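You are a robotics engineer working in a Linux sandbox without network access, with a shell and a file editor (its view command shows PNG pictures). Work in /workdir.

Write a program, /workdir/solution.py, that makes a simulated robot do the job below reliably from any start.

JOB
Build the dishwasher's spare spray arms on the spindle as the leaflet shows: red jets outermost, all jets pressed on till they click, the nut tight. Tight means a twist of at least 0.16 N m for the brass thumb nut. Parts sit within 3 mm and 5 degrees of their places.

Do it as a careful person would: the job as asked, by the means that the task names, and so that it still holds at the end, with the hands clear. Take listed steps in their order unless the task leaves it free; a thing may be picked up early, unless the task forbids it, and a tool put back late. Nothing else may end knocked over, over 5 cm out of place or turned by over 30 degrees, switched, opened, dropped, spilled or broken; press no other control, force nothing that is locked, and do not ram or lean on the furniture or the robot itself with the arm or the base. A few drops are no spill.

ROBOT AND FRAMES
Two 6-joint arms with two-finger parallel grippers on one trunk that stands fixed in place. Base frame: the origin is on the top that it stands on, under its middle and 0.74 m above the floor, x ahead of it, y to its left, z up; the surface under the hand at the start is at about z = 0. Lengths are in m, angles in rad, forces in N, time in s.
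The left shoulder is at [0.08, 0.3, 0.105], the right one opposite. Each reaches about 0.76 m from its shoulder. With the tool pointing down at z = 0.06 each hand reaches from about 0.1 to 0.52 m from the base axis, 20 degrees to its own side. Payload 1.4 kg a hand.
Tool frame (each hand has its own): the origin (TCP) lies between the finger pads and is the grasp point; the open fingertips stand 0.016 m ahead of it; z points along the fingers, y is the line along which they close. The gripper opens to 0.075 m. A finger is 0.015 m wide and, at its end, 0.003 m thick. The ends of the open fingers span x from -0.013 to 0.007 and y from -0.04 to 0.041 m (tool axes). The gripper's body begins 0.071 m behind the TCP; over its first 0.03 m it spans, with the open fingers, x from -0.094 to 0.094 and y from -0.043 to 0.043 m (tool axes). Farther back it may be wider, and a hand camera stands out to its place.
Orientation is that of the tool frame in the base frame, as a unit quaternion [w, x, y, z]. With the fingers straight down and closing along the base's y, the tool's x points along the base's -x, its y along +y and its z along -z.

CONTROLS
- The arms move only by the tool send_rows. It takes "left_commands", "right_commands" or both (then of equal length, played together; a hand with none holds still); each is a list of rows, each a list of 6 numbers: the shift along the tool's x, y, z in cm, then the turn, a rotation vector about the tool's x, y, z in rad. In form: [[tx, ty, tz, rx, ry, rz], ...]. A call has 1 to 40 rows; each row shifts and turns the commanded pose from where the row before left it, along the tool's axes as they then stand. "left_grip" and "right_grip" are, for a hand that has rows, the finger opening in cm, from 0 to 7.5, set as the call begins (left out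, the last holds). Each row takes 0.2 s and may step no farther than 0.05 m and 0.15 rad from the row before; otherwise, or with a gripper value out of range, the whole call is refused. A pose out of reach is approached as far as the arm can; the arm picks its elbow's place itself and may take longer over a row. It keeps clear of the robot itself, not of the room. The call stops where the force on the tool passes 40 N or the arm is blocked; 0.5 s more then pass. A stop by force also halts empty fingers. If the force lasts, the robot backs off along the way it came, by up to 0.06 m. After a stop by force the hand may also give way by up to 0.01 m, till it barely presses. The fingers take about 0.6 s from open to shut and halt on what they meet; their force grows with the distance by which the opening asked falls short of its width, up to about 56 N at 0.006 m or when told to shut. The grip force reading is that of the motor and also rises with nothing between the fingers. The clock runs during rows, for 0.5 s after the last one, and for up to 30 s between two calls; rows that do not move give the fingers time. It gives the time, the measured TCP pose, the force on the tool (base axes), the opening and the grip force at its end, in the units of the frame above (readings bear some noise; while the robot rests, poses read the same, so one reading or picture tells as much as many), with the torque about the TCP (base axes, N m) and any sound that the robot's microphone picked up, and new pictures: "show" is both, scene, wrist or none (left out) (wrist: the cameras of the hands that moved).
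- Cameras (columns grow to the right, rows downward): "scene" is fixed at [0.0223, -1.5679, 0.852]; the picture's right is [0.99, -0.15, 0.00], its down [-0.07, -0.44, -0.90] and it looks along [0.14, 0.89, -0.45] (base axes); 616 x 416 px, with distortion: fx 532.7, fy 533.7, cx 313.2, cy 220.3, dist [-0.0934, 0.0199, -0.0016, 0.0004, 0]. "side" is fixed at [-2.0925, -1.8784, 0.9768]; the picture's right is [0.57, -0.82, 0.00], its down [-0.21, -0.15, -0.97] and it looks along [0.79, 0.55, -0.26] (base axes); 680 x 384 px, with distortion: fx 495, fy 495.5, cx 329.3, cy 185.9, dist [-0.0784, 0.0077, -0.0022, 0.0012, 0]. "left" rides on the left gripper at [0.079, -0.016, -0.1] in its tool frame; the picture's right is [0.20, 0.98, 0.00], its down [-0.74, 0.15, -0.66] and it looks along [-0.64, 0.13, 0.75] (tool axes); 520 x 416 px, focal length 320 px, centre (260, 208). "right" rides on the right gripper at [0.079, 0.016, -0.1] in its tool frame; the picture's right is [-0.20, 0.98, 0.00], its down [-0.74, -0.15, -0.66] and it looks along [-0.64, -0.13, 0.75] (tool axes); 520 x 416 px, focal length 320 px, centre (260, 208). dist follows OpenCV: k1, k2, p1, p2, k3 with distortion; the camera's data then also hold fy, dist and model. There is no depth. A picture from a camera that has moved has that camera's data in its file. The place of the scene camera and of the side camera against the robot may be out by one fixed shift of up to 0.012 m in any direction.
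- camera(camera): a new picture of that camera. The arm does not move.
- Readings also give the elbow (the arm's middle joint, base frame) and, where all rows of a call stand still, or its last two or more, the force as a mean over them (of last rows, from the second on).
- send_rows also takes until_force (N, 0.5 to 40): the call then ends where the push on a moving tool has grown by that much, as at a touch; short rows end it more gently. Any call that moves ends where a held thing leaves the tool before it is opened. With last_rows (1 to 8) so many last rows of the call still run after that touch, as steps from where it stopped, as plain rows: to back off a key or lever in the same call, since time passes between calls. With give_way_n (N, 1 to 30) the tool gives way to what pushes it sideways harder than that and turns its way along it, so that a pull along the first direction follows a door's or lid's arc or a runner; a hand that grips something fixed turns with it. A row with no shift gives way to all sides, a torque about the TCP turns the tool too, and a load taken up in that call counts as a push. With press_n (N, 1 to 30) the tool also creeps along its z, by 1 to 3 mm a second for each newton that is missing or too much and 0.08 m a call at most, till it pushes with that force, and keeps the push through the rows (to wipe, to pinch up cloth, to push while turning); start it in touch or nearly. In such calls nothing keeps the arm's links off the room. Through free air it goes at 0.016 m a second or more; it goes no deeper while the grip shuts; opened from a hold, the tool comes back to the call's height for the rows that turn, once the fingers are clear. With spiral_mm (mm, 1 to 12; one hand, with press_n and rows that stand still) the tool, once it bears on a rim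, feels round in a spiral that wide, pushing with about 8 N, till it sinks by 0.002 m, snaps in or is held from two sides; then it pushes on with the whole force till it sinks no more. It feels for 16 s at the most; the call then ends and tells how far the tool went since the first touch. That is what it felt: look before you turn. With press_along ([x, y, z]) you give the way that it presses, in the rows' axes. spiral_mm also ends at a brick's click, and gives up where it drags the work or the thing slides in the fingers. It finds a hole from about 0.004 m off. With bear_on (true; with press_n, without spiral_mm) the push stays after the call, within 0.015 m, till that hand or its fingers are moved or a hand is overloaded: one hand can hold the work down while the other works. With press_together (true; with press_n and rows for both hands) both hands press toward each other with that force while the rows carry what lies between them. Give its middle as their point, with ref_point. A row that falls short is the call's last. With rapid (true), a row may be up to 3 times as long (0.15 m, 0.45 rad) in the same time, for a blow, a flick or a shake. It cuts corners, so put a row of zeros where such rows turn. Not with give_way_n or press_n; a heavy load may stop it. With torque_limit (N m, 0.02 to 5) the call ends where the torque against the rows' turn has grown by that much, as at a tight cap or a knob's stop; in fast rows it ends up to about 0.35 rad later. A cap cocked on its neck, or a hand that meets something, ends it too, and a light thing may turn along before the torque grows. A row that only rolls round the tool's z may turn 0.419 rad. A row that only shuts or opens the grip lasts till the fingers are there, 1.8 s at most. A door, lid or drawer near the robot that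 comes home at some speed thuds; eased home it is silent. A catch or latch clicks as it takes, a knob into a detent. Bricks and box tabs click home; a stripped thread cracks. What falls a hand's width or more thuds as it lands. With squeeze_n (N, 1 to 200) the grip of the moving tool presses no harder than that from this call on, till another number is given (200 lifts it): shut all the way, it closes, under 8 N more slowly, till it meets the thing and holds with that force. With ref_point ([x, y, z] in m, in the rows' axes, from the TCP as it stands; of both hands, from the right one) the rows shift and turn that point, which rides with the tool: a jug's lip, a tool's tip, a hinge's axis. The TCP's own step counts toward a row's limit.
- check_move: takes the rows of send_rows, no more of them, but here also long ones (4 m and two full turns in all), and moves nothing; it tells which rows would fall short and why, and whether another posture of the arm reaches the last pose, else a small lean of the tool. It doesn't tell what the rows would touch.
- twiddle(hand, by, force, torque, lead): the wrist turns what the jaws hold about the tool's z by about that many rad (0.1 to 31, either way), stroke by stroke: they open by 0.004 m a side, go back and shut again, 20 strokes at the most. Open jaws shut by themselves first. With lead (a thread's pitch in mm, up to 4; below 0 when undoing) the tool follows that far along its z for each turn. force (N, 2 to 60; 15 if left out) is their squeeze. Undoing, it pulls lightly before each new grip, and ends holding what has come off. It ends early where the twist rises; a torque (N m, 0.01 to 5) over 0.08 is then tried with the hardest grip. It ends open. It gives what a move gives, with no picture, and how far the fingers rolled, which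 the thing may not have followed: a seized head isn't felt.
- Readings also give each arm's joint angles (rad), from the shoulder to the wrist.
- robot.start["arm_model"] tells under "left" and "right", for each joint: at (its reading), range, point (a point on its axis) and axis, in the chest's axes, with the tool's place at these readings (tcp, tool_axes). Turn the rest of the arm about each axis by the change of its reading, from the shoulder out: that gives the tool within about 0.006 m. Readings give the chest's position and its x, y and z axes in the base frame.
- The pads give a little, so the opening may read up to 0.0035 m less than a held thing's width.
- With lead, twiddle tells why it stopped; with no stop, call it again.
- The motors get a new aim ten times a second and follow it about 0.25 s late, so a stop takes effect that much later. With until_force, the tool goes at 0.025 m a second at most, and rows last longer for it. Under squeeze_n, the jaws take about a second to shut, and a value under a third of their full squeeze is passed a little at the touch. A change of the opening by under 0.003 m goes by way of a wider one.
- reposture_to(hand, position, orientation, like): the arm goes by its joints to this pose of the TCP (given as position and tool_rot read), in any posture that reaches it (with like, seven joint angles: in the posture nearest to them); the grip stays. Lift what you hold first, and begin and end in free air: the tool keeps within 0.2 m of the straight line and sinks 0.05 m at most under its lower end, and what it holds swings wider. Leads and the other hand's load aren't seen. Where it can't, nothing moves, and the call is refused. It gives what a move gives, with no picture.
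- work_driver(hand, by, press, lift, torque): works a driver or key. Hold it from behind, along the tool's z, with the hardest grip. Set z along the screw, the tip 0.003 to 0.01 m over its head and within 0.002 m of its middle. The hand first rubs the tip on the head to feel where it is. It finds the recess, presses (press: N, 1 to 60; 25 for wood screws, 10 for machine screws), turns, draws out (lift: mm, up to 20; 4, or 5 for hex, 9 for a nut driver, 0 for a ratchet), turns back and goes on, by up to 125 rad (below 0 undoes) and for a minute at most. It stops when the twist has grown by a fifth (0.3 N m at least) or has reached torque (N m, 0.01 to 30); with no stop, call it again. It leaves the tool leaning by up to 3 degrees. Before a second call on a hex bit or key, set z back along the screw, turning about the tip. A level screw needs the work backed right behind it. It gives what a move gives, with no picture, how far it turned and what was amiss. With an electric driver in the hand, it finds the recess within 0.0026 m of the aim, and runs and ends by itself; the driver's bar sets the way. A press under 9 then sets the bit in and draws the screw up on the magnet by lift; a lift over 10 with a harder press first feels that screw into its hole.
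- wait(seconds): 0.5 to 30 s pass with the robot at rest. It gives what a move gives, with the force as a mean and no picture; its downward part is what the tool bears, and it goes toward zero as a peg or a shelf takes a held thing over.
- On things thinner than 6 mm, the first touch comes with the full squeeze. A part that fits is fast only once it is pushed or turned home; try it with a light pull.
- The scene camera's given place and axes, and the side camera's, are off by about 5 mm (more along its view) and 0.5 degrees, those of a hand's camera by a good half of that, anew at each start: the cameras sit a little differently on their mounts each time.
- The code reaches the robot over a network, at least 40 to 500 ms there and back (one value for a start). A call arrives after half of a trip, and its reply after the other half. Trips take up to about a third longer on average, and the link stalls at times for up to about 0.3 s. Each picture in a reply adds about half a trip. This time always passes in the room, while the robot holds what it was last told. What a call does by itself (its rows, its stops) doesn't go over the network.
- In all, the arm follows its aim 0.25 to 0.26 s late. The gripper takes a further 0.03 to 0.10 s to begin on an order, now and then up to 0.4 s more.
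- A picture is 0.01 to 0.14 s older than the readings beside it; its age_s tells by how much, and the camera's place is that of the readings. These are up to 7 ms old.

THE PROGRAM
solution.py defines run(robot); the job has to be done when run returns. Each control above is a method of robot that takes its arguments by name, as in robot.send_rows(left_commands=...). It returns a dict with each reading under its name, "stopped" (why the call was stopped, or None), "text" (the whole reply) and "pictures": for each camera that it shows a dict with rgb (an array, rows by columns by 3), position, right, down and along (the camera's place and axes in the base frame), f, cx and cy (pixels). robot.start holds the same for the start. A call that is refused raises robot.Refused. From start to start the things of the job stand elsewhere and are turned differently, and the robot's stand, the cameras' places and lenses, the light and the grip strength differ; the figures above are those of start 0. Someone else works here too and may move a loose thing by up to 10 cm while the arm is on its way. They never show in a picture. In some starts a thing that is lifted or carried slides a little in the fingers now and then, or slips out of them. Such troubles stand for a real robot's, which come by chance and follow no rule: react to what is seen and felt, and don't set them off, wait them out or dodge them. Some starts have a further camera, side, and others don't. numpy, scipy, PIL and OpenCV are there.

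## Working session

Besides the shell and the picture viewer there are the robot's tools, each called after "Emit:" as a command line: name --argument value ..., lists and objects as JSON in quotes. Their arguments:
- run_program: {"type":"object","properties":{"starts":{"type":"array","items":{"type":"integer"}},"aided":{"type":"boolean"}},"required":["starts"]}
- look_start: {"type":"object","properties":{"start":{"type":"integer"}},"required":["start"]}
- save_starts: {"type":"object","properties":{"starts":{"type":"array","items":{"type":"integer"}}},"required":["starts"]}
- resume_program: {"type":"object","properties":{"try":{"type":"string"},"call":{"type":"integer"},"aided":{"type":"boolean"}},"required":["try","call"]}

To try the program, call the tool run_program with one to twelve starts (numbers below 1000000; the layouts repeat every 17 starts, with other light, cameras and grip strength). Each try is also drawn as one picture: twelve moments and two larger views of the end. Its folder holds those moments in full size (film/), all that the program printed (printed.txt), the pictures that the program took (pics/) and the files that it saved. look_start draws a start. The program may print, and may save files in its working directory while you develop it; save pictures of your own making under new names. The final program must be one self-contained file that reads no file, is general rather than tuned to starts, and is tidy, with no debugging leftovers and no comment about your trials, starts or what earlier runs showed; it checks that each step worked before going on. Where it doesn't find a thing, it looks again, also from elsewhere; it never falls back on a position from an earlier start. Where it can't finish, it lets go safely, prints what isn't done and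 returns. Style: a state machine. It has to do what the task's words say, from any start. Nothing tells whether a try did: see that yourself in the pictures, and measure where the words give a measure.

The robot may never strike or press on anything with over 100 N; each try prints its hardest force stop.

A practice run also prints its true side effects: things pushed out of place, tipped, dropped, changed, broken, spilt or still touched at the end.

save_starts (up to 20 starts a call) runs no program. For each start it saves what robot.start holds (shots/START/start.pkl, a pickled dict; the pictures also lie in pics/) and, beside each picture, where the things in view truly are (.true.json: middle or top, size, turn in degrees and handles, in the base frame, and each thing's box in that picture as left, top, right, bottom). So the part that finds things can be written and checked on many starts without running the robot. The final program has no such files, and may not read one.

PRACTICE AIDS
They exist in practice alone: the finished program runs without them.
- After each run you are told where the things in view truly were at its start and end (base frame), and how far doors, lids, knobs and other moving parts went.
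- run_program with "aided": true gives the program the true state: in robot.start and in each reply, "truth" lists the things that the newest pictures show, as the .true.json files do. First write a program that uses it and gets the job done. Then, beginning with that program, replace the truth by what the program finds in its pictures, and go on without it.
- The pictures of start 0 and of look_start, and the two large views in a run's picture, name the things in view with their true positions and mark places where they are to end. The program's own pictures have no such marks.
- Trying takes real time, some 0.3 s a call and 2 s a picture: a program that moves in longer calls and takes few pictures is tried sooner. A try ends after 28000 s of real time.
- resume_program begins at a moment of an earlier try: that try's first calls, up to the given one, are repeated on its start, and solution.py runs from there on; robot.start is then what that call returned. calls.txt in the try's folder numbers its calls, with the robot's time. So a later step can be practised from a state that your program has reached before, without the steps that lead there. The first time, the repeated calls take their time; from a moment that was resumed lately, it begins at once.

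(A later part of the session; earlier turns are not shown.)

```bash
cd /workdir; cat src/e_bench.py
```

```text
# ---------------------------------------------------------------------------- the map of the bench

# The work place, measured from the spindle: the leaflet on its easel, the wall, and the
# stretch of bench between the neighbouring kits.
LEAFLET_FOOT, LEAFLET_HALF_WIDTH, LEAFLET_HEIGHT, LEAFLET_LEAN = 0.149, 0.213, 0.27, np.radians(29)
WALL = 0.355
OWN_STRETCH = (-0.535, 0.385)
# Their room, as blocks that are open to the back: front, right, left, height and lean of the front.
NEIGHBOURS = ((-0.18, 0.395, 9, 0.07, 0), (-0.14, 0.57, 9, 0.14, 0), (0.149, 0.51, 9, 0.27, LEAFLET_LEAN),
              (-0.3, -9, -0.56, 0.12, 0), (0.06, -9, -0.58, 0.27, LEAFLET_LEAN))
BENCH_GRID = np.array(list(product(np.arange(-0.36, 0.34, 0.02), np.arange(-0.52, 0.38, 0.02), [0.015])))
MAT_GRID = np.stack(np.meshgrid(np.arange(-125, 126), np.arange(-225, 226), 0, indexing="ij"), -1)[:, :, 0] * 0.002
PIXELS = 320                     # about the focal length: turns bearings into pixels


@dataclass(eq=False)
class Sighting:
    """The middle of a thing's top (or a point `lift` above it) in one picture."""
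    kind: Kind
    hand: Hand
    joints: np.ndarray
    bearing: np.ndarray
    quality: float
    yaw: float = 0.0
    lift: float = 0.0

    @classmethod
    def of(cls, shot, kind, pixel, quality, yaw=0.0, lift=0.0):
        return cls(kind, shot.hand, shot.joints, (pixel - shot.centre) / shot.focal, quality, yaw, lift)

    def at_height(self, z):
        place, axes = self.hand.camera(self.joints)
        ray = axes @ [*self.bearing, 1]
        return place + ray * (z - place[2]) / min(ray[2], -1e-3)


@dataclass(eq=False)
class Thing:
    """A loose part, or the spindle."""
    kind: Kind
    top: np.ndarray
    yaw: float = 0.0
    sightings: list = field(default_factory=list)
    misses: int = 0

    @property
    def foot(self):
        return self.top - self.kind.height * UP

    @property
    def present(self):
        return self.misses < min(2, len(self.sightings))

    @property
    def score(self):
        return sum(sighting.quality for sighting in self.sightings)

    def seen_in(self, joints):
        return any(sighting.joints is joints for sighting in self.sightings)

    def corners(self):
        return part_corners(self.kind, self.foot, rotation(self.yaw * UP))

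    def gap(self, other):
        return np.linalg.norm(self.corners()[:, None] - other.corners(), axis=-1).min()

    def overlaps(self, other):
        least = 0.025 if self.kind is other.kind else 0.7 * (self.kind.radius + other.kind.radius)
        return np.linalg.norm((self.top - other.top)[:2]) < least


def part_corners(kind, foot, axes):
    """Points on a part's outside; `axes` has its bar's direction first and its axis last."""
    rim = kind.radius * level(np.linspace(0, 2 * np.pi, 12, endpoint=False))
    points = [rim, rim + kind.height * UP]
    if kind.is_arm:
        length = np.linspace(-kind.half_length, kind.half_length, 25)
        points.append(list(product(length, (-kind.half_width, kind.half_width), (0, kind.height))))
    return foot + np.concatenate(points) @ axes.T


class Bench:
    """Where everything is. Each picture also refines the calibration of the hand that took it."""

    def __init__(self, hands):
        self.hands = hands
        self.things = []
        self.fingertips = {}
        self.spindle = None
        self.mat = None
        self.stack = []          # the kinds that are on the spindle, from the lowest
        self.proud = 0.0         # how far the nut still stands above its seat
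        self.yaws = {}           # of the arms on the spindle
        self.jets = {}           # (arm, nipple): the kind of jet that is on it
        self.arms_seen = []      # the arms on the spindle that the last picture showed
        self.unseen = np.ones(len(BENCH_GRID))

    # -- what is known

    def axis(self, z):
        return np.array([*self.spindle.top[:2], z])

    def stack_sections(self):
        """The parts on the spindle as cylinders: radius, from, to."""
        feet = [kind.seat + self.proud * (kind is NUT) for kind in self.stack]
        return [(kind.radius, foot, foot + kind.height) for kind, foot in zip(self.stack, feet)]

    def nipple(self, arm, distance, yaw=None):
        """The top of a nipple of an arm on the spindle."""
        return self.axis(arm.seat + arm.height) + distance * level(self.yaws[arm] if yaw is None else yaw)

    def loose(self, kind=None):
        """The loose parts, the surest first. Of two that overlap, only the surer one counts."""
        kept = []
        for thing in sorted((t for t in self.things if t.present), key=lambda t: (t.misses, -t.score)):
            if not any(thing.overlaps(other) for other in kept):
                kept.append(thing)
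        return [t for t in kept if t.kind is not SPINDLE and kind in (None, t.kind)]

    def strike_off(self, thing):
        """A thing is gone from its place, and so are any doubles of it."""
        for other in self.things:
            if other.overlaps(thing) and other is not self.spindle:
                other.misses = np.inf

    def missing(self, kind):
        """How many of this kind are still to be built in."""
        return kind.count - (self.stack + list(self.jets.values())).count(kind)

    def astray(self, arm):
        """The turn that would bring an arm on the spindle to the leaflet's direction."""
        return wrap(WANTED_YAW[arm] - self.yaws[arm], np.pi)

    def foreseen(self, kind):
        """The bench as it should be when this kind's turn has come."""
        later = copy(self)
        earlier = PARTS[:PARTS.index(kind)]
        later.things = [thing for thing in self.things if thing.kind not in earlier]
        later.stack = [k for k in earlier if not k.is_jet]
        later.yaws = {k: self.yaws[k] + self.astray(k) if k in self.yaws else WANTED_YAW[k] for k in earlier if k.is_arm}
        later.jets = {**self.jets, **{place: k for k in earlier if k.is_jet for place in JET_PLACES[k]}}
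        return later

    def inside_mat(self, point):
        """How far this point lies within the mat, and the way across the nearest edge."""
        gaps = np.r_[point[:2] - self.mat[0], self.mat[1] - point[:2]]
        return gaps.min(), gaps.argmin() * np.pi / 2

    def leans(self, thing):
        """Whether a small part stands aslant, half on the mat's edge."""
        return not thing.kind.is_arm and -thing.kind.radius - 0.001 < self.inside_mat(thing.top)[0] < 0.0015

    def support(self, thing):
        """The height that a thing's foot should have where it lies, and the doubt of that."""
        if thing.kind is SPINDLE:
            return MAT, 0.0002
        if self.mat is None:
            return 0.002, 0.002
        if thing.kind.is_arm:
            ends = [self.inside_mat(thing.top + side * thing.kind.half_length * level(thing.yaw))[0] for side in (-1, 0, 1)]
            lies_on, lies_off = ends[1] > 0.004, max(ends) < -0.02
        else:
            inside = self.inside_mat(thing.top)[0]
            lies_on, lies_off = inside > 0.003, inside < -thing.kind.radius - 0.003
        return (MAT, 0.0003) if lies_on else (0.0, 0.0003) if lies_off else (0.002, 0.0012)

    # -- taking in pictures

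    def detect(self, shot, held=None, expected=None):
        """All sightings in one picture. It is left masked by what hides the bench."""
        shot.prepare()
        if held is not None:
            shot.hide(held)
        kinds, found = [RING, WIDE, BUSH, THIN, NUT], []
        if self.spindle is None:
            kinds.append(SPINDLE)
        else:
            found += self.sight_spindle(shot)
            self.track_arms(shot)
            self.hide_spindle(shot, 0.0)
            self.hide_arms_and_leaflet(shot)
            kinds = [kind for kind in kinds if kind not in self.stack]
        seeds = [(t.kind, t.top) for t in self.things if t.present and t.kind in kinds and shot.sees(shot.project(t.top))]
        for kind, top, _ in round_candidates(shot, kinds):
            if not any(k is kind and np.linalg.norm(shot.project(top) - shot.project(t)) < 3 for k, t in seeds):
                seeds.append((kind, top))
        fits = [(kind, find_round(shot, kind, top, expected is not None and top is expected.top)) for kind, top in seeds]
        taken = []
        for kind, (pixel, quality, yaw) in sorted(((k, f) for k, f in fits if f), key=lambda fit: -fit[1][1]):
            if all(np.linalg.norm(pixel - other) > 10 for other in taken):
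                taken.append(pixel)
                found.append(Sighting.of(shot, kind, pixel, quality, yaw))
        return found + [Sighting.of(shot, kind, pixel, 0.8) for kind, pixel, _ in find_jets(shot)]

    def sight_spindle(self, shot):
        """The spindle, by its base or by the uppermost part on it."""
        sections = [*SPINDLE_SECTIONS[:2], *self.stack_sections()]
        points, tangents = outline(shot, self.axis(0), sections + [(0.0067, sections[-1][2], 0.099)])
        low, high = (0.0, 0.03) if not self.stack else (sections[-1][1] + 0.004, sections[-1][2] + 1e-4)
        chosen = (points[:, 2] > low) & (points[:, 2] < high)
        anchor = self.axis(0.012 if not self.stack else high)
        fitted, quality = trace(shot, points[chosen], tangents[chosen], anchor, 0.004, 0.02)
        if quality < 0.55 or shot.steepness(anchor) < 0.4:
            return []
        return [Sighting.of(shot, SPINDLE, shot.project(fitted), quality, lift=anchor[2] - self.spindle.top[2])]

    def track_arms(self, shot):
        """The arms turn freely on the spindle, so every picture of them tells their yaw anew."""
        self.arms_seen = []
        for arm, yaw in reversed(self.yaws.items()):
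            top = self.axis(arm.seat + arm.height)
            self.hide_spindle(shot, arm.seat + 0.001)
            for span in (10, 90):
                found, score = bar_yaw(shot, arm, top, yaw + np.radians(np.arange(-span, span, span / 90 + 0.2)))
                change = abs(found - yaw)
                apart = all(abs(wrap(found - other, np.pi)) > 0.3 for k, other in self.yaws.items() if k is not arm)
                plain = score > min(0.44 + 1.2 * change, 0.6) and (span == 10 or apart)
                if change < np.radians(span - 1) and (plain or score > 0.44 and self.jets_seen(shot, arm, found) > 1):
                    self.yaws[arm] = found
                    self.arms_seen.append(arm)
                    break

    def jets_seen(self, shot, arm, yaw):
        """How many of an arm's jets show their colour where this yaw has them."""
        rings = [(kind, shot.project(circle(self.nipple(arm, distance, yaw), 0.6 * kind.radius)[0]))
                 for (owner, distance), kind in self.jets.items() if owner is arm]
        return sum(colour_masks(sample(shot.rgb, pixels))[kind].mean() > 0.7 for kind, pixels in rings)

    def hide_spindle(self, shot, above):
        """Masks the spindle and the hubs on it, from this height up."""
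        for radius, low, high in [*SPINDLE_SECTIONS[1:], *self.stack_sections()]:
            if high > above:
                shot.hide(np.vstack([circle(self.axis(z), radius + 0.001, count=12)[0] for z in (max(low, above), high)]))

    def hide_arms_and_leaflet(self, shot):
        across, up = np.meshgrid(np.linspace(-1, 1, 9) * LEAFLET_HALF_WIDTH, np.linspace(0, LEAFLET_HEIGHT, 9))
        shot.hide(self.axis(0) + np.stack([LEAFLET_FOOT + up * np.tan(LEAFLET_LEAN), across, up], -1).reshape(-1, 3))
        for arm, yaw in self.yaws.items():
            corners = product(np.linspace(-1, 1, 13) * arm.half_length, np.array([-1, 1]) * (arm.half_top + 0.005),
                              (arm.seat, arm.seat + arm.height + 0.008))
            shot.hide(self.axis(0) + np.array(list(corners)) @ rotation(yaw * UP).T)

    def note(self, sighting, gate):
        """Books a sighting with the nearest thing of its kind, or as a new thing."""
        if sighting.kind is SPINDLE and self.spindle is not None:
            self.spindle.sightings.append(sighting)
            return
        top = sighting.at_height(sighting.kind.height + 0.002)
        if self.spindle is not None:
            x, y, _ = top - self.spindle.top
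            if x > WALL or not OWN_STRETCH[0] < y < OWN_STRETCH[1]:
                return
        near = [(np.linalg.norm(sighting.at_height(t.top[2]) - t.top), t) for t in self.things
                if t.kind is sighting.kind and t.misses < np.inf and not t.seen_in(sighting.joints)]
        distance, thing = min(near, key=lambda pair: pair[0], default=(np.inf, None))
        if distance > gate:
            thing = Thing(sighting.kind, top)
            self.things.append(thing)
        thing.sightings.append(sighting)
        thing.misses = 0
        thing.top[:2] += (sighting.at_height(thing.top[2]) - thing.top)[:2] / len(thing.sightings)
        yaws = np.array([s.yaw for s in thing.sightings[-9:]])
        thing.yaw = yaws[::-1][np.abs(wrap(yaws[::-1, None] - yaws, np.pi)).sum(1).argmin()]

    def observe(self, shot, held=None, expected=None):
        """Books what a picture shows, and what it should have shown but doesn't."""
        for sighting in self.detect(shot, held, expected):
            top = sighting.at_height(0.015)
            self.note(sighting, 0.003 + 0.009 * np.linalg.norm(top - shot.place) / max(shot.steepness(top), 0.3))
        for thing in self.loose():
            if shot.shows(circle(thing.top, thing.kind.radius + 0.01)[0]).all() and not thing.seen_in(shot.joints):
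                thing.misses += 1
        self.unseen[shot.shows(self.axis(0) + BENCH_GRID)] *= 0.2

    def survey(self, shots):
        """Builds the map from the first pictures. True if they show the spindle."""
        for hand in self.hands:
            self.fingertips[hand] = find_fingertips([s for s in shots if s.hand is hand])
            if self.fingertips[hand] is not None:
                self.fingertips[hand] = (self.fingertips[hand] - shots[0].centre) / shots[0].focal
        self.things, sightings = [], []
        for shot in shots:
            sightings += self.detect(shot)
            shot.forget()
        for gate, with_jets in ((0.09, False), (0.04, False), (0.02, True), (0.012, True), (0.008, True)):
            self.things = []
            for sighting in sorted(sightings, key=lambda s: -s.quality):
                if with_jets or not sighting.kind.is_jet:
                    self.note(sighting, gate)
            self.adjust(5, looseness=gate / 0.006)
        self.spindle = max((t for t in self.things if t.kind is SPINDLE), key=lambda t: t.score, default=None)
        if self.spindle is None or len(self.spindle.sightings) < 3:
            self.spindle = None
            return False
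        self.things, self.spindle.sightings = [self.spindle], []
        votes = 0
        for shot in shots:
            self.observe(shot)
            votes = votes + self.mat_votes(shot)
            shot.forget()
        self.fit_mat(votes)
        self.adjust(4)
        return True

    def mat_votes(self, shot):
        points = self.axis(MAT) + MAT_GRID
        pixels = shot.project(points)
        return (shot.sees(pixels) & (shot.steepness(points) > 0.6)) * np.where(is_mat(sample(shot.rgb, pixels)), 3, -1)

    def fit_mat(self, votes):
        """The mat's edges: going out from the spindle, where the votes for its colour end."""
        edges = []
        for profile in (votes[:, 75:-75].sum(1), votes[75:-75].sum(0)):
            middle = len(profile) // 2
            edges.append([-np.cumsum(profile[middle::-1]).argmax() - 0.5, np.cumsum(profile[middle:]).argmax() + 0.5])
        self.mat = self.spindle.top[:2] + 0.002 * np.array(edges).T

    # -- least squares over all sightings

    def hand_misfit(self, hand, error, joints, points, bearings):
        """How badly a calibration explains a hand's sightings (in pixels), its fingertips and its first pose."""
        place, axes = hand.camera(joints, error)
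        local = np.einsum("ni,nij->nj", points - place, axes)
        misfit = PIXELS * (local[:, :2] / local[:, 2:] - bearings)
        home = hand.chain.home
        priors = [error / ERROR_SPREAD, (hand.pose(home + hand.bending(home), error)[0] - hand.chain.tcp) / 0.003]
        if self.fingertips.get(hand) is not None:
            mount, turn = hand.camera_in_tool(error)
            tips = (FINGERTIPS - mount) @ turn
            priors.append(2 * PIXELS * (tips[:, :2] / tips[:, 2:] - self.fingertips[hand]).ravel())
        slopes = PIXELS * (axes[:, :, :2].swapaxes(1, 2) - local[:, :2, None] / local[:, 2:, None] * axes[:, None, :, 2])
        return misfit, np.concatenate(priors), slopes / local[:, 2:, None]

    def adjust(self, rounds, looseness=1.0):
        """Fits both hands' calibrations and all things' places to all sightings."""
        things, size = [t for t in self.things if t.sightings], len(ERROR_SPREAD)
        first = size * len(self.hands)
        for _ in range(rounds):
            normal, right = np.diag(np.r_[np.zeros(first), np.full(3 * len(things), 100.0)]), np.zeros(first + 3 * len(things))
            for i, thing in enumerate(things):
                height, doubt = self.support(thing)
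                normal[first + 3 * i + 2, first + 3 * i + 2] += doubt ** -2
                right[first + 3 * i + 2] += (height - thing.foot[2]) * doubt ** -2
            for h, hand in enumerate(self.hands):
                own = [(i, s) for i, thing in enumerate(things) for s in thing.sightings if s.hand is hand]
                data = (np.reshape([s.joints for _, s in own], (-1, 6)),
                        np.reshape([things[i].top + s.lift * UP for i, s in own], (-1, 3)),
                        np.reshape([s.bearing for _, s in own], (-1, 2)))
                misfit, priors, slopes = self.hand_misfit(hand, hand.error, *data)
                spread = looseness * np.array([0.6 if s.kind.is_jet else 1.0 for _, s in own])[:, None]
                weight = 1 / np.sqrt(spread ** 2 + 0.3 * (misfit ** 2).sum(1, keepdims=True))
                values = np.r_[(misfit * weight).ravel(), priors]
                matrix = np.zeros((len(values), len(right)))
                for j, nudge in enumerate(1e-6 * np.eye(size)):
                    other, other_priors, _ = self.hand_misfit(hand, hand.error + nudge, *data)
                    matrix[:, size * h + j] = 1e6 * (np.r_[(other * weight).ravel(), other_priors] - values)
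                for n, (i, _) in enumerate(own):
                    matrix[2 * n:2 * n + 2, first + 3 * i:first + 3 * i + 3] = slopes[n] * weight[n]
                normal += matrix.T @ matrix
                right -= matrix.T @ values
            step = np.linalg.solve(normal, right)
            for h, hand in enumerate(self.hands):
                hand.error = hand.error + step[size * h:size * (h + 1)]
            for thing, shift in zip(things, step[first:].reshape(-1, 3)):
                thing.top = thing.top + shift
```

```bash
cd /workdir; cat src/f_plan.py; cat dev/rec.py
```

```text
# ---------------------------------------------------------------------------- keeping clear

class Body:
    """A hand, and the part in it, as balls."""
    WRIST = np.array([(-0.105, 0, -0.165), (-0.044, 0, -0.19), (-0.044, 0, -0.24)])   # tool frame, at no roll

    def __init__(self, hand, opening, hold=None):
        x, z, thickness = polyline(FINGER, np.array([0.007, 0.007, 1])).T
        balls = [np.c_[x, side * (opening / 2 + share * thickness), z, 0 * x] for side in (-1, 1) for share in (0, 1)]
        balls.append(list(product(np.linspace(-0.082, -0.006, 6), np.linspace(-0.03, 0.03, 4), [-0.084], [0.014])))
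        camera = hand.mount[0] - 0.015 * hand.mount[1][:, 2]
        balls.append(np.insert(np.linspace([-0.01, 0, -0.12], camera, 9), 3, 0.009, axis=1))
        balls.append([(*camera, 0.021), (-0.044, 0, -0.11, 0.036), (-0.044, 0, -0.15, 0.036)])
        if hold is not None:
            balls.append(np.insert(hold.corners(), 3, 0.003, axis=1))
        balls = np.concatenate(balls)
        self.hand, self.centres, self.sizes = hand, balls[:, :3], np.r_[balls[:, 3], [0.043] * len(self.WRIST)]

    def at(self, joints):
        pieces = []
        for centres, angles in ((self.centres, joints), (self.WRIST, joints * [1, 1, 1, 1, 1, 0])):
            position, axes = self.hand.planned(angles)
            pieces.append(position[..., None, :] + centres @ axes.swapaxes(-1, -2))
        return np.concatenate(pieces, -2), self.sizes


class Obstacles:
    """All that a hand may hit, taken as solid down to the bench; so the way straight up is always free."""

    def __init__(self, bench, hand, without=None, yaws=None):
        self.prisms = []
        for thing in bench.loose():
            if thing is not without:
                self.add_part(thing.kind, thing.top, thing.yaw)
        self.add(bench.axis(0.009), 0.045)
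        self.add(bench.axis(0.029), 0.021)
        self.add(bench.axis(SPINDLE_TIP), 0.0067)
        for kind, (_, _, top) in zip(bench.stack, bench.stack_sections()):
            if kind is without:
                continue
            yaw = (yaws or bench.yaws).get(kind, 0.0)
            self.add_part(kind, bench.axis(top), yaw)
            for (arm, distance), jet in bench.jets.items():
                if arm is kind:
                    self.add(bench.nipple(arm, distance, yaw) + (jet.height - NIPPLE) * UP, jet.radius)
        self.of_the_job = len(self.prisms)
        self.add((0, 0, 0.08), 0.05)
        self.add((-0.01, 0, 0.8), 0.03)
        for other in bench.hands:
            x, y, _ = other.chain.shoulder + other.error[12:15]
            self.add((x, y, 0.012), 0.04, (0, 0.075))
            self.add((x, y, 0.16 if other is hand else 0.5), 0.05 if other is hand else 0.08)
        self.prisms = np.array(self.prisms, np.float32)
        self.origin = bench.axis(0)
        self.blocks = [(LEAFLET_FOOT, -LEAFLET_HALF_WIDTH, LEAFLET_HALF_WIDTH, LEAFLET_HEIGHT, LEAFLET_LEAN),
                       (WALL, -9, 9, 9, 0), *NEIGHBOURS]

    def add(self, top, radius, half=(0, 0)):
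        """An upright prism: all within `radius` of the line from top - half to top + half."""
        self.prisms.append((*top, radius, *half[:2]))

    def add_part(self, kind, top, yaw):
        self.add(top, kind.radius)
        if kind.is_arm:
            self.add(top - NIPPLE * UP, kind.half_width, (kind.half_length - kind.half_width / 2) * level(yaw))
            self.add(top, 0.004, kind.nipples[-1] * level(yaw))

    @staticmethod
    def outside(*gaps):
        """The distance to a corner, from the distances beyond its faces."""
        return np.sqrt(sum(np.maximum(gap, 0) ** 2 for gap in gaps)) + np.minimum(np.maximum.reduce(gaps), 0)

    def covers(self, thing):
        """Whether something taller than the loose parts stands over a thing, so that it can't be lifted."""
        nearby = copy(self)
        nearby.prisms, nearby.blocks = self.prisms[:self.of_the_job], []
        return nearby.clearance(thing.corners(), 0.006, lift=0.036) < 0

    def clearance(self, centres, sizes, floor=False, lift=0.0):
        """For each set of balls, how near they come to anything, up to 0.05 m."""
        x, y, z = np.ascontiguousarray(np.moveaxis(centres + lift * UP, -1, 0), np.float32)
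        sizes = np.float32(sizes)
        low, high = ([extreme(a + sign * (sizes + 0.05), initial=-sign * 9) for a in (x, y, z)]
                     for extreme, sign in ((np.min, -1), (np.max, 1)))
        nearest = z - MAT if floor else np.full_like(z, 9)
        for px, py, top, radius, hx, hy in self.prisms:
            if top > low[2] and low[0] < px + abs(hx) + radius and px - abs(hx) - radius < high[0] \
                    and low[1] < py + abs(hy) + radius and py - abs(hy) - radius < high[1]:
                dx, dy = x - px, y - py
                share = np.clip((dx * hx + dy * hy) / (hx * hx + hy * hy + np.float32(1e-12)), -1, 1)
                dx, dy = dx - share * hx, dy - share * hy
                nearest = np.minimum(nearest, self.outside(np.sqrt(dx * dx + dy * dy) - radius, z - top))
        x, y = x - np.float32(self.origin[0]), y - np.float32(self.origin[1])
        for front, right, left, height, lean in self.blocks:
            before = (front - x) * float(np.cos(lean)) + z * float(np.sin(lean))
            nearest = np.minimum(nearest, self.outside(before, np.maximum(right - y, y - left), z - height))
        return np.minimum((nearest - sizes).min(-1), 0.05)


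def column(body, obstacles, position, axes, seed=None):
    """Postures from a pose straight up, till the hand is well clear or can go no higher."""
    joints, room = body.hand.solve(position + np.arange(13)[:, None] * 0.01 * UP, np.broadcast_to(axes, (13, 3, 3)), seed)
    enough = (obstacles.clearance(*body.at(joints), floor=True) > 0.03)[:-1] | (room[1:] < 0.03)
    return joints[:np.append(enough, True).argmax() + 1]


def route(body, obstacles, start, end):
    """Corners of a clear way between two postures, by way of raised ones. None if there is none."""
    chain = body.hand.chain

    def raised(joints):
        steps = [amount * np.array([0, *way, 0, 0]) for amount in (0.12, 0.25, 0.4, 0.6)
                 for way in ((-1, 0, 0), (-1, 0, 1), (-1, 0.7, 0), (0, -1, 1))]
        return [joints] + [np.clip(joints + step, chain.low + 0.05, chain.high - 0.05) for step in steps]

    def gaps(path):
        return obstacles.clearance(*body.at(path), floor=True)

    def cost(a, b, least):
        clear = gaps(polyline([a, b], 0.035))
        crowding = np.sum(np.maximum(0.03 - clear, 0) ** 2) / 0.02 ** 2
        return np.linalg.norm(b - a) + crowding if clear.min() > least else np.inf

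    lows = [min(0.006, gaps(joints) - 0.002) for joints in (start, end)]
    outs, ins = ([(cost(joints, via, least), via) for via in raised(joints)] for joints, least in zip((start, end), lows))
    best, way = np.inf, None
    pairs = [(first + second, np.linalg.norm(a - b), a, b) for first, a in outs for second, b in ins]
    for ends, length, a, b in sorted(pairs, key=lambda pair: pair[0] + pair[1]):
        if ends + length > best - 0.05 or ends == np.inf:
            break
        total = ends + cost(a, b, min(lows))
        if total < best:
            best, way = total, [start, a, b, end]
    return way


# ---------------------------------------------------------------------------- choosing grasps

GRASP_POINT = np.array([0.0, 0.0, 0.014])     # near the fingers' ends; it goes on the part's axis
TILTS = (0.0, 0.15, 0.3, 0.45, 0.6, 0.72, 0.8)
YAWS = np.radians(np.arange(0, 360, 15))
STROKE = 6                                    # of the nut, in steps of YAWS
HOVER = 0.04
ROOMY, SNUG = 0.014, 0.008                    # how much wider than a part the fingers open


@dataclass(eq=False)
class Hold:
    """How a part sits in a hand: its foot and its axes in the tool frame."""
    kind: Kind
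    foot: np.ndarray
    axes: np.ndarray
    tilt: float
    by_bar: bool
    lean: float = 0.0        # of the hand to one side while it picks; the pads then tip the part likewise

    @classmethod
    def planned(cls, kind, tilt, skew=0.0, higher=0.0, outward=0.0):
        tool = tool_axes(skew, tilt)
        height = kind.grip + higher + 0.006 * abs(np.sin(tilt)) + 0.002 * np.cos(tilt)
        beyond = 0.003 * tilt * level(skew)      # slanted fingers reach past the axis, or they squeeze the part out
        return cls(kind, GRASP_POINT - (beyond + [outward, 0, height]) @ tool, tool.T, tilt, outward != 0)

    @property
    def tilt_cost(self):
        return 0.8 * self.tilt ** 2 + 4 * max(self.tilt - 0.55, 0)

    @property
    def width(self):
        return 2 * (self.kind.half_width if self.by_bar else self.kind.radius)

    def tool_pose(self, foot, yaw):
        """Where the tool has to be for the part to stand upright there."""
        axes = rotation(np.multiply.outer(yaw, UP)) @ rotation([self.lean, 0, 0]) @ self.axes.T
        return foot - axes @ self.foot, axes

    def yaw(self, axes):
        """How the part is turned while the tool has these axes."""
        bar = axes @ self.axes[:, 0]
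        return np.arctan2(bar[1], bar[0])

    def corners(self):
        return part_corners(self.kind, self.foot, self.axes)


@dataclass(eq=False)
class Goal:
    """Where a part's foot is to go, and from how far above it is lowered."""
    foot: np.ndarray
    hover: float
    yaw: float = None        # wanted of an arm
    nipple: tuple = None     # (arm, distance) for a jet
    aside: bool = False      # only put down on the mat


@dataclass(eq=False)
class Plan:
    cost: float
    hand: Hand
    thing: Thing
    goal: Goal
    hold: Hold
    opening: float
    pick_yaw: float
    place_yaw: float


def goals_for(bench, kind):
    if kind.is_jet:
        return [Goal(bench.nipple(*place) - NIPPLE * UP, NIPPLE + 0.016, nipple=place)
                for place in JET_PLACES[kind] if place not in bench.jets]
    return [Goal(bench.axis(kind.seat), SPINDLE_TIP + 0.013 - kind.seat, WANTED_YAW.get(kind))]


def postures(hand, holds, foot, yaws, hover):
    """For each hold at each yaw: the joints, and a cost that is infinite where the hand can't be there and above."""
    position, axes = (np.array(part) for part in zip(*(hold.tool_pose(foot, yaws) for hold in holds)))
    joints, costs = np.zeros(position.shape[:2] + (6,)), np.full(position.shape[:2], np.inf)
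    away = position - hand.chain.shoulder
    distance = np.linalg.norm(away[..., :2], axis=-1)
    near = (distance < 0.68) & (np.abs(wrap(heading_of(axes) - np.arctan2(away[..., 1], away[..., 0]))) < 2.3)
    if near.any():
        both, room = hand.solve(np.stack([position[near], position[near] + hover * UP]), np.stack([axes[near]] * 2))
        joints[near], room = both[0], room.min(0)
        elbow, roll = both[0, :, 2], both[0, :, 5]
        strain = 0.04 * roll ** 2 + 3 * np.maximum(1.3 - elbow, 0) ** 2 + 20 * np.maximum(0.17 - distance[near], 0)
        strain += sum(3 * np.exp(-((both[..., 1:] - bad[1:]) ** 2).sum(-1) / 0.3 ** 2).max(0) for bad in hand.troublesome)
        costs[near] = np.where(room > 0.035, 0.02 / np.maximum(room, 0.035) + strain, np.inf)
    return joints, costs


def with_crowding(joints, costs, body, obstacles, lift=0.0):
    """These costs, raised where the hand comes near something and infinite where it would touch."""
    costs, reached = costs.copy(), costs < np.inf
    clear = obstacles.clearance(*body.at(joints[reached]), lift=lift)
    costs[reached] += np.where(clear > 0.0025, (0.008 / np.maximum(clear, 0.0025)) ** 2, np.inf)
    return costs


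def grasps(kind, higher=0.0):
    """The holds to choose from. An arm may also be taken askew, or by its bar."""
    ways = [(0.0, 0.0)]
    if kind.is_arm:
        ways += [(skew, 0.0) for skew in (-0.4, -0.2, 0.2, 0.4)] + [(0.0, outward) for outward in (-0.06, 0.06)]
    return [Hold.planned(kind, tilt, skew, higher * (not outward), outward) for tilt in TILTS for skew, outward in ways]


class Picks:
    """The ways in which one hand could pick one thing up."""

    def __init__(self, bench, hand, thing):
        self.bench, self.hand, self.thing = bench, hand, thing
        kind, self.yaws = thing.kind, np.r_[YAWS, YAWS + YAWS[1] / 2]
        inside, across_edge = bench.inside_mat(thing.top)
        if kind.is_arm:
            self.yaws = thing.yaw + np.array([0, np.pi])
        elif bench.leans(thing):     # closing across the edge, the pads set it nearly upright
            self.yaws = across_edge + np.pi / 2 + np.add.outer([0, np.pi], [-0.25, 0, 0.25]).ravel()
        higher = max(0.0, MAT - thing.foot[2]) if inside > -kind.radius - 0.015 else 0.0
        self.styles = [(0.0, higher, 0.0, ROOMY), (1.0, higher, 0.0, SNUG)]     # cost, height, lean, opening
        if not kind.is_jet and kind is not RING:
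            self.styles.append((1.0, 0.011 - kind.grip, 0.0, ROOMY))
        if not kind.is_arm and kind is not RING:
            self.styles += [(3.0, higher + 0.001, lean, ROOMY) for lean in (-0.17, 0.17)]
        self.known = {}

    def postures(self, higher, lean):
        if (higher, lean) not in self.known:
            holds = [replace(hold, lean=lean) for hold in grasps(self.thing.kind, higher)]
            self.known[higher, lean] = holds, *postures(self.hand, holds, self.thing.foot, self.yaws, HOVER)
        return self.known[higher, lean]

    def hidden(self, joints, obstacles):
        """Whether something stands between the thing and the camera, while the hand is above it."""
        camera = self.hand.camera(joints)[0] + HOVER * UP
        line = self.thing.top + np.linspace(0.1, 0.9, 17)[:, None] * (camera - self.thing.top)[..., None, :]
        return obstacles.clearance(line, 0.008) < 0

    def options(self, arm_yaws=None):
        """For each grasp the best way: its cost, the hold, the opening and the yaw."""
        thing, obstacles = self.thing, Obstacles(self.bench, self.hand, self.thing, arm_yaws)
        covered = obstacles.covers(thing)
        options = []
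        for extra, higher, lean, gap in self.styles:
            if lean and min(option[0] for row in options for option in row) < extra:
                break
            opening, (holds, joints, costs) = 2 * thing.kind.radius + gap, self.postures(higher, lean)
            costs = with_crowding(joints, costs, Body(self.hand, opening), obstacles) + (np.inf if covered else extra)
            costs = costs + 2 * self.hidden(joints, obstacles)
            options.append([(row.min() + hold.tilt_cost, hold, opening, self.yaws[row.argmin()])
                            for row, hold in zip(costs, holds)])
        return [min(styles, key=lambda option: option[0]) for styles in zip(*options)]


def place_options(bench, hand, holds, goal, without=None):
    """For each hold: the cost of bringing the part to a goal so, and the best yaw."""
    kind = holds[0].kind
    yaws = YAWS + (goal.yaw or 0.0)
    costs = with_crowding(*postures(hand, holds, goal.foot, yaws, goal.hover), Body(hand, 2 * kind.radius + ROOMY),
                          Obstacles(bench, hand, without), 0.0 if goal.aside else 0.008)
    if goal.yaw is not None:
        astray = np.abs(wrap(YAWS, np.pi))
        costs = costs + np.where(astray < 0.01, 0, np.inf if goal.aside else 3 + 2 * astray)
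    costs = costs + [[(2 if goal.aside else np.inf) if hold.by_bar else 0] for hold in holds]
    if kind is NUT and not goal.aside:
        costs = np.max([np.roll(costs, step, axis=1) for step in range(STROKE + 1)], axis=0)
    return [(row.min(), yaws[row.argmin()]) for row in costs]


def carries(bench, things, goals):
    """The best plan for each thing to each goal, by one hand; its cost is infinite if there is none."""
    holds = grasps(things[0].kind)
    plans = {}
    for hand in bench.hands:
        picks = {thing: Picks(bench, hand, thing).options() for thing in things}
        for goal in goals:
            places = place_options(bench, hand, holds, goal, things[0] if len(things) == 1 else None)
            for thing in things:
                options = [Plan(first + second, hand, thing, goal, *pick, place_yaw)
                           for (first, *pick), (second, place_yaw) in zip(picks[thing], places)]
                plans[thing, goal] = min(options + [plans.get((thing, goal), options[0])], key=lambda plan: plan.cost)
    return plans


def plan_fitting(bench, things, goals):
    """The first carry of the best pairing of things with goals."""
    plans = carries(bench, things, goals)
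    count = min(len(things), len(goals))
    pairings = [[plans[pair] for pair in zip(chosen, order)]
                for chosen in combinations(things, count) for order in permutations(goals, count)]
    return min(min(pairings, key=lambda pairing: sum(min(plan.cost, 30) for plan in pairing)), key=lambda plan: plan.cost)


def free_spots(bench, kind, without=None):
    """Goals on the mat with room around them, now and when the kind's turn comes; the handiest first."""
    xs, ys = (np.arange(low + 0.025, high - 0.025, 0.025) for low, high in bench.mat.T)
    spots = np.array(list(product(xs, ys, [MAT])))
    yaw = np.pi / 2 if kind.is_arm else 0.0
    corners = part_corners(kind, spots[:, None], rotation(yaw * UP))
    room = np.min([Obstacles(state, bench.hands[0], without).clearance(corners, 0.0)
                   for state in (bench, bench.foreseen(kind))], axis=0)
    reach = np.array([np.linalg.norm((spots - hand.chain.shoulder)[:, :2], axis=1) for hand in bench.hands])
    crowded = np.maximum(0.13 - np.linalg.norm(spots - bench.axis(MAT), axis=1), 0)
    goals = []
    for i in np.argsort(np.maximum(reach.max(0), 0.45) + np.maximum(reach.min(0), 0.36) + 2 * crowded - 5 * room):
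        if room[i] > 0.015 and all(np.linalg.norm(spots[i] - goal.foot) > 0.04 for goal in goals):
            goals.append(Goal(spots[i], HOVER, yaw if kind.is_arm else None, aside=True))
    return goals


def plan_relay(bench, thing, nipple=None):
    """A carry to a spot from which a hand can take the thing on to its place, when its turn comes."""
    later = bench.foreseen(thing.kind)
    later.things = [other for other in later.things if other is not thing]
    goals = [goal for goal in goals_for(later, thing.kind) if nipple in (None, goal.nipple)]
    best = None
    for spot in free_spots(bench, thing.kind, thing)[:8]:
        first = carries(bench, [thing], [spot])[thing, spot]
        if first.cost < np.inf:
            there = Thing(thing.kind, spot.foot + thing.kind.height * UP, spot.yaw or 0.0)
            second = min(plan.cost for plan in carries(later, [there], goals).values())
            first.cost += second
            if best is None or first.cost < best.cost:
                best = first
            if second < 1.3:
                break
    return best if best is not None and best.cost < np.inf else None


def plan_turn(bench, arm, angle):
    """A hand and a hold for turning an arm on the spindle between loosely closed fingers."""
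    places = (np.array(arm.nipples[1:]) + arm.nipples[:-1]) / 2
    holds = [Hold.planned(arm, tilt, skew, outward=outward)
             for tilt in TILTS for skew in (0.0, np.pi) for outward in places if outward]
    yaws = bench.yaws[arm] + np.linspace(0, angle, 5)
    options = []
    for hand in bench.hands:
        costs = with_crowding(*postures(hand, holds, bench.axis(arm.seat), yaws, 0.03),
                              Body(hand, 2 * arm.half_width + ROOMY), Obstacles(bench, hand, arm))
        options += [(row.max() + hold.tilt_cost, hand, hold) for row, hold in zip(costs, holds)]
    cost, hand, hold = min(options, key=lambda option: option[0])
    return (hand, hold) if cost < np.inf else None


def plan_unblocking(bench, things):
    """Turns of the arms on the spindle that let a hand get at one of these things, or None."""
    angles = np.radians([0, 20, -20, 40, -40, 65, -65, 90])
    picks = [Picks(bench, hand, thing) for hand in bench.hands for thing in things]
    best, least = None, np.inf
    for turns in sorted(product(angles, repeat=len(bench.yaws)), key=lambda t: np.abs(t).sum() + np.count_nonzero(t))[1:]:
        effort = 2 * (np.abs(turns).sum() + np.count_nonzero(turns))
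        if effort > least:
            break
        yaws = {arm: yaw + turn for (arm, yaw), turn in zip(bench.yaws.items(), turns)}
        cost = effort + min(option[0] for ways in picks for option in ways.options(yaws))
        if cost < least:
            best, least = yaws, cost
    return best


def plan_view(bench, window, points, weights, seed):
    """Of many random postures, the clear one whose picture should show the most of these points."""
    low, high = [-1.6, -0.6, 0.65, 0.6, 1.1, -1.9], [1.6, 1.2, 2.2, 1.45, 2.0, 1.9]
    joints = np.random.default_rng(seed).uniform(low, high, (1500, 6))
    options = []
    for hand in bench.hands:
        place, axes = hand.camera(joints)
        handy = np.flatnonzero((axes[:, 2, 2] < -0.55) & (place[:, 2] > 0.17) & (place[:, 2] < 0.36))
        gains = [weights @ replace(window[hand], place=place[i], axes=axes[i]).shows(points) for i in handy]
        best = handy[np.argsort(gains)[::-1][:60]]
        obstacles = Obstacles(bench, hand)
        for i in best[obstacles.clearance(*Body(hand, OPEN).at(joints[best]), floor=True) > 0.035][:10]:
            shown = np.flatnonzero(replace(window[hand], place=place[i], axes=axes[i]).shows(points))
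            lines = points[shown, None] + np.linspace(0.12, 0.8, 12)[:, None] * (place[i] - points[shown, None])
            options.append((weights[shown] @ (obstacles.clearance(lines, 0.0) > 0), hand, joints[i]))
    return max(options, key=lambda option: option[0])[1:] if options else None


# ======================= DEV ONLY =======================
import pickle as _pk, time as _tm, functools as _ft, traceback as _tb
np.set_printoptions(precision=1,suppress=True,linewidth=200)
_NM={RING:'slide ring',WIDE:'wide wash arm',BUSH:'spacer bush',THIN:'thin rinse arm',NUT:'brass thumb nut',BLUE:'wash jet',RED:'drive jet',YELLOW:'rinse jet'}
_LOG=open('log.txt','w')
def _log(*a): _LOG.write(' '.join(map(str,a))+'\n'); _LOG.flush()
class Recorder:
    def __init__(s,r): s._r=r; s.start=r.start; s.Refused=r.Refused; s.log=[('start',{},s.strip(r.start))]; s.n=0; s.last=r.start; s.truth=[]; s.clock=0
    def strip(s,d): return {k:({c:{a:b for a,b in p.items() if a!='rgb'} for c,p in v.items()} if k=='pictures' else v) for k,v in d.items() if k!='text' or d.get('stopped') or d.get('heard')}
    def __getattr__(s,name):
        def call(**kw):
            s.n+=1
            try: d=getattr(s._r,name)(**kw)
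            except s.Refused as e: s.log.append((name,None,str(e))); raise
            s.log.append((name,{k:(len(v) if k.endswith('commands') else v) for k,v in kw.items()},s.strip(d))); s.last=d; s.clock=d.get('clock',s.clock)
            if d.get('pictures'): s.truth=d.get('truth',[])
            if d.get('heard') or d.get('stopped'): _log('      #%d'%s.n,'HEARD',d.get('heard'),'STOP',d.get('stopped'))
            return d
        return call
    def dump(s): _pk.dump(s.log,open('calls.pkl','wb'))
def _near(rob,kind,centre):
    c=[t for t in rob.truth if t['name']==_NM[kind]]
    if not c: return ''
    t=min(c,key=lambda t:np.linalg.norm(t['centre']-centre)); return 'true-believed %s tilt %s yaw %s'%(1000*(np.array(t['centre'])-centre),t['tilt'],t['yaw'])
def _wrap(cls,name,after):
    f=getattr(cls,name)
    @_ft.wraps(f)
    def g(self,*a,**k):
        r=f(self,*a,**k); after(self,r,*a,**k); return r
    setattr(cls,name,g)
def _state(name):
    f=getattr(Job,name)
    @_ft.wraps(f)
    def g(self):
        _log('#%d t=%.0f cpu=%.0f'%(self.robot.n,self.robot.clock,_tm.process_time()),name.upper()); 
        if name=='choose' and self.hold is None:
            rb=self.robot; self.robot=None
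            for h in self.hands: h.robot=None
            try: _pk.dump(_plain(self),open('job_%03d.pkl'%rb.n,'wb'))
            finally:
                self.robot=rb
                for h in self.hands: h.robot=rb
        r=f(self); p=self.plan
        if name=='choose' and r==self.fetch: _log('   plan',p.thing.kind.name,p.hand.side,'cost %.1f tilt %.2f open %.0f'%(p.cost,p.hold.tilt,p.opening*1e3),'at',p.thing.top*1e3,'yaw %.0f'%np.degrees(p.pick_yaw),'->',p.goal.foot*1e3,'aside'*p.goal.aside)
        if name=='choose' and r==self.turn_arm: _log('   turn',self.turning[0].name,'%.1f'%np.degrees(self.turning[1]))
        if name=='fetch': _log('   ',_near(self.robot,p.thing.kind,p.thing.top-p.thing.kind.height/2*UP))
        return r
    setattr(Job,name,g)
import io as _io
_KINDS={k.name:k for k in PARTS+(SPINDLE,)}
class _P(_pk.Pickler):
    def persistent_id(s,o):
        if isinstance(o,Kind): return ('kind',o.name)
        if isinstance(o,type) and o.__name__ in globals() and globals()[o.__name__] is o and o.__module__==Job.__module__: return ('class',o.__name__)
    def reducer_override(s,o):
        if type(o).__module__==Job.__module__ and not isinstance(o,(type,Kind)) and hasattr(o,'__dict__') and not callable(o):
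            import copyreg; return copyreg._reconstructor,(type(o),object,None),dict(o.__dict__)
        return NotImplemented
class _U(_pk.Unpickler):
    def persistent_load(s,p): return _KINDS[p[1]] if p[0]=='kind' else globals()[p[1]]
def _plain(job):
    j=copy(job); j.window={h:replace(w,rgb=None,tones=None,clear=np.packbits(w.clear>.5)) for h,w in job.window.items()}; b=_io.BytesIO(); _P(b).dump(j); return b.getvalue()
def _restore(path):
    j=_U(_io.BytesIO(_pk.load(open(path,'rb')))).load()
    for w in j.window.values(): w.clear=np.unpackbits(w.clear).reshape(416,520).astype(np.float32)
    return j
for _n in [n for n in 'survey search choose fetch grasp carry find_spot put_down thread check_stack press turn_arm start_nut unblock reach_nut tighten inspect recover give_up upend tumble nudge'.split() if hasattr(Job,n)]: _state(_n)
_wrap(Hand,'settle',lambda h,r,p,*a,**k:_log('      settle #%d z %.0f miss'%(h.robot.n,p[2]*1e3),r*1e3,'sag',(h.sag*1e3).round()))
def _mh(j,r,shot,loose):
    p,R=j.hand.pose(shot.joints); h=j.hold; _log('      held #%d'%j.robot.n,'shift',None if r is None else r@R*1e3,'foot',h.foot*1e3,'w %.1f'%(j.hand.opening*1e3),_near(j.robot,h.kind,p+R@(h.foot+h.kind.height/2*h.axes[:,2])))
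_wrap(Job,'measure_hold',_mh)
def _lk(j,shot,*a):
    b=j.bench; sp=[s for s in b.spindle.sightings if s.joints is shot.joints]
    _log('      look #%d'%j.robot.n,'spindle',[(1e3*(s.at_height(b.spindle.top[2]+s.lift)-b.spindle.top)[:2],round(s.quality,2)) for s in sp],'arms',[(a.name[:4],round(float(np.degrees(b.yaws[a])),1),[(t['yaw'],t['tilt']) for t in j.robot.truth if t['name']==a.name]) for a in b.arms_seen],'new',[(t.kind.name,t.top*1e3) for t in b.things if len(t.sightings)==1 and t.seen_in(shot.joints)])
_wrap(Job,'look',_lk)
_wrap(Job,'regrip_nut',lambda j,r:_log('      regrip #%d z %.1f'%(j.robot.n,j.nut[2]*1e3),r*1e3,'twist before',j.robot.log[-2][2].get(j.hand.side+'_wrist_torque'),'w',j.robot.log[-2][2].get(j.hand.side+'_width')))
_LINKS={}; _GL=[]
_wrap(Hand,'shot',lambda h,r:_LINKS.__setitem__(h.robot.n,r.joints))
_g=Hand.glide
def _glide(h,path,calming=0,opening=None):
    before=h.joints; _g(h,path,calming,opening); _GL.append((h.robot.n,h.side,len(path),calming,before,h.aim,h.sag,h.joints,h.opening))
Hand.glide=_glide
def _sg(j,r,shot):
    g=j.plan.goal; o=''
    if g.nipple:
        a,d=g.nipple; T=[t for t in j.robot.truth if t['name']==a.name]; m=j.bench.nipple(a,d)-NIPPLE*UP
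        if T: o='true-goal %s'%(1e3*(min((np.array(T[0]['centre'][:2]+[r[2]*0+a.seat+a.height-NIPPLE])+s*d*level(np.radians(T[0]['yaw'])) for s in(1,-1)),key=lambda p:np.linalg.norm(p-r))-r))
    else: m=j.bench.axis(j.hold.kind.seat)
    _log('      goal shift',(r-m)*1e3,o)
_wrap(Job,'sight_goal',_sg)
_print=print
def print(*a): _log('!!!',*a); _print(*a)
RESUME=None
def run(robot):
    robot=Recorder(robot)
    try:
        if RESUME:
            job=_restore(RESUME); job.robot=robot; robot.n=int(RESUME.split('_')[-1][:-4])
            for h in job.hands: h.robot=robot
            job.survey=job.choose
        else: job=Job(robot)
        job.run(); _print('clock',robot.clock,'cpu %.0f'%_tm.process_time(),'calls',robot.n)
    except Exception: _log(_tb.format_exc()); raise
    finally: robot.dump(); _pk.dump(_LINKS,open('links.pkl','wb')); _pk.dump(_GL,open('glides.pkl','wb'))
```

```bash
cd /workdir; cat dev/exp_seek.py; ls runs | tail -30; grep -h -A14 "START_NUT" runs/029_start33/log.txt | head -60
```

```text
class Exp(Job):
    def choose(s):
        B=s.bench
        if not s.todo: s.park(); return None
        k=s.todo[0]
        if not B.loose(k): return s.search
        s.plan=plan_fitting(B,B.loose(k)[:1],goals_for(B,k)); return s.fetch
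    def trials(s,level_,name):
        h=s.hand; foot=s.plan.goal.foot; rng=np.random.default_rng(1); kind=s.hold.kind
        def z(): return 1e3*((s.held_foot()-foot)[2]-level_)
        for i in range(14):
            r=(0.0015,0.003,0.003,0.004)[i%4] if kind is NUT else (0.002,0.003)[i%2]; a=rng.uniform(0,6.28); off=r*level(a); m=('spiral','rub6','rub10')[i%3]
            h.settle(*s.over_goal(SPINDLE_TIP+0.004-kind.seat,off if kind is NUT else off/2),0.0008,0.002)
            if kind is not NUT: h.settle(*s.over_goal(level_+0.003,off),0.001,0.002,tries=1)
            at=1e3*(s.held_foot()-foot)[:2]
            h.glide(h.line(*s.over_goal(level_-0.009,off),0.002),calming=3); out='%s r %.1f at %s z %.1f'%(name,r*1e3,at,z())
            if z()>-2.5:
                t0=s.robot.clock
                if m=='spiral':
                    d=s.robot.send_rows(**{h.side+'_commands':[[0]*6]*3},press_n=8,spiral_mm=7,press_along=(-UP@h.now()[1]).round(3).tolist())
                    h.read(d); h.resync(); _log(d['text'][:400].replace('\n',' | '),[k for k in d if not k.startswith(('left','right'))])
                else:
                    lead=int(m[3:])*1e-3; sh=np.linspace(0,1,78)[1:]; o=off+0.008*sh[:,None]*level(8*np.pi*sh)
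                    h.glide(h.solve(*s.over_goal(level_-lead,o),h.aim)[0]); h.glide(h.line(*s.over_goal(level_-0.009,off),0.002),calming=3)
                out+=' %s z %.1f xy %s t %.0f'%(m,z(),1e3*(s.held_foot()-foot)[:2],s.robot.clock-t0)
            h.glide(h.line(*s.over_goal(s.plan.goal.hover),0.005),6); h.anchor(); out+=' up %.1f'%z()
            _print(out); _log(out)
            if not s.holding() or z()<5: return None
            sh=s.measure_hold(h.shot(),2*UP)
            if sh is None: _print('shifted'); break
        s.todo.pop(0); return s.find_spot
    def thread(s): return s.trials(0.099-s.hold.kind.seat,s.hold.kind.name)
    def start_nut(s): return s.trials(SPINDLE_TIP-NUT.seat,'nut')
def run(robot):
    robot=Recorder(robot)
    try:
        j=Exp(robot); j.todo=[RING,NUT]; j.run()
    except Exception: _log(_tb.format_exc()); raise
    finally: robot.dump(); _pk.dump(_LINKS,open('links.pkl','wb')); _pk.dump(_GL,open('glides.pkl','wb'))
027_start29
028_start30
028_start31
028_start32
028_start33
028_start34
028_start35
028_start37
028_start41
028_start42
028_start43
028_start45
028_start46
029_start32
029_start33
029_start36
029_start38
029_start39
029_start40
029_start44
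029_start47
029_start48
029_start49
029_start50
029_start63
030_start40
031_start40
032_start33
032_start44
032_start48
#921 t=2738 cpu=208 START_NUT
      settle #922 z 136 miss [ 0.2 -0.2 -0.2] sag [ -6. -18.  -8.  -1.   5.   3.]
      settle #935 z 128 miss [-0.2 -0.5  0.1] sag [ 4.  7. -4. -1.  5.  2.]
      regrip #935 z 105.6 [3.3 2.4 9.4] twist before [-0.06, -0.03, -0.03] w 0.0453
      settle #940 z 127 miss [-1.   0.3  0.3] sag [ 3. 10. -8.  3.  3. -3.]
      regrip #940 z 105.3 [2.8 2.1 5.4] twist before [0.02, 0.05, 0.04] w 0.0458
      settle #945 z 127 miss [1.  1.2 0.5] sag [ 5.  7. -7.  1.  1. -2.]
      regrip #945 z 104.9 [2.2 1.9 3.6] twist before [-0.06, 0.01, -0.04] w 0.0456
      settle #950 z 127 miss [ 1.   0.6 -2.6] sag [  4.   5. -10.   6.   2.   3.]
      regrip #950 z 104.6 [1.3 1.2 3.3] twist before [-0.04, 0.01, -0.02] w 0.0452
      settle #955 z 126 miss [0.7 0.8 1.4] sag [ -1.   9. -10.   4.  -2.   2.]
      regrip #955 z 104.3 [0.6 0.2 3.3] twist before [0.03, 0.02, -0.01] w 0.0455
      settle #960 z 126 miss [-0.2  1.2  0.9] sag [ -0.  12. -15.   7.   2.   0.]
      regrip #960 z 104.0 [0.  0.6 3.1] twist before [0.0, 0.05, 0.0] w 0.0452
      settle #965 z 126 miss [0.3 1.9 2.1] sag [  2.  15. -16.   7.   1.   3.]
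```

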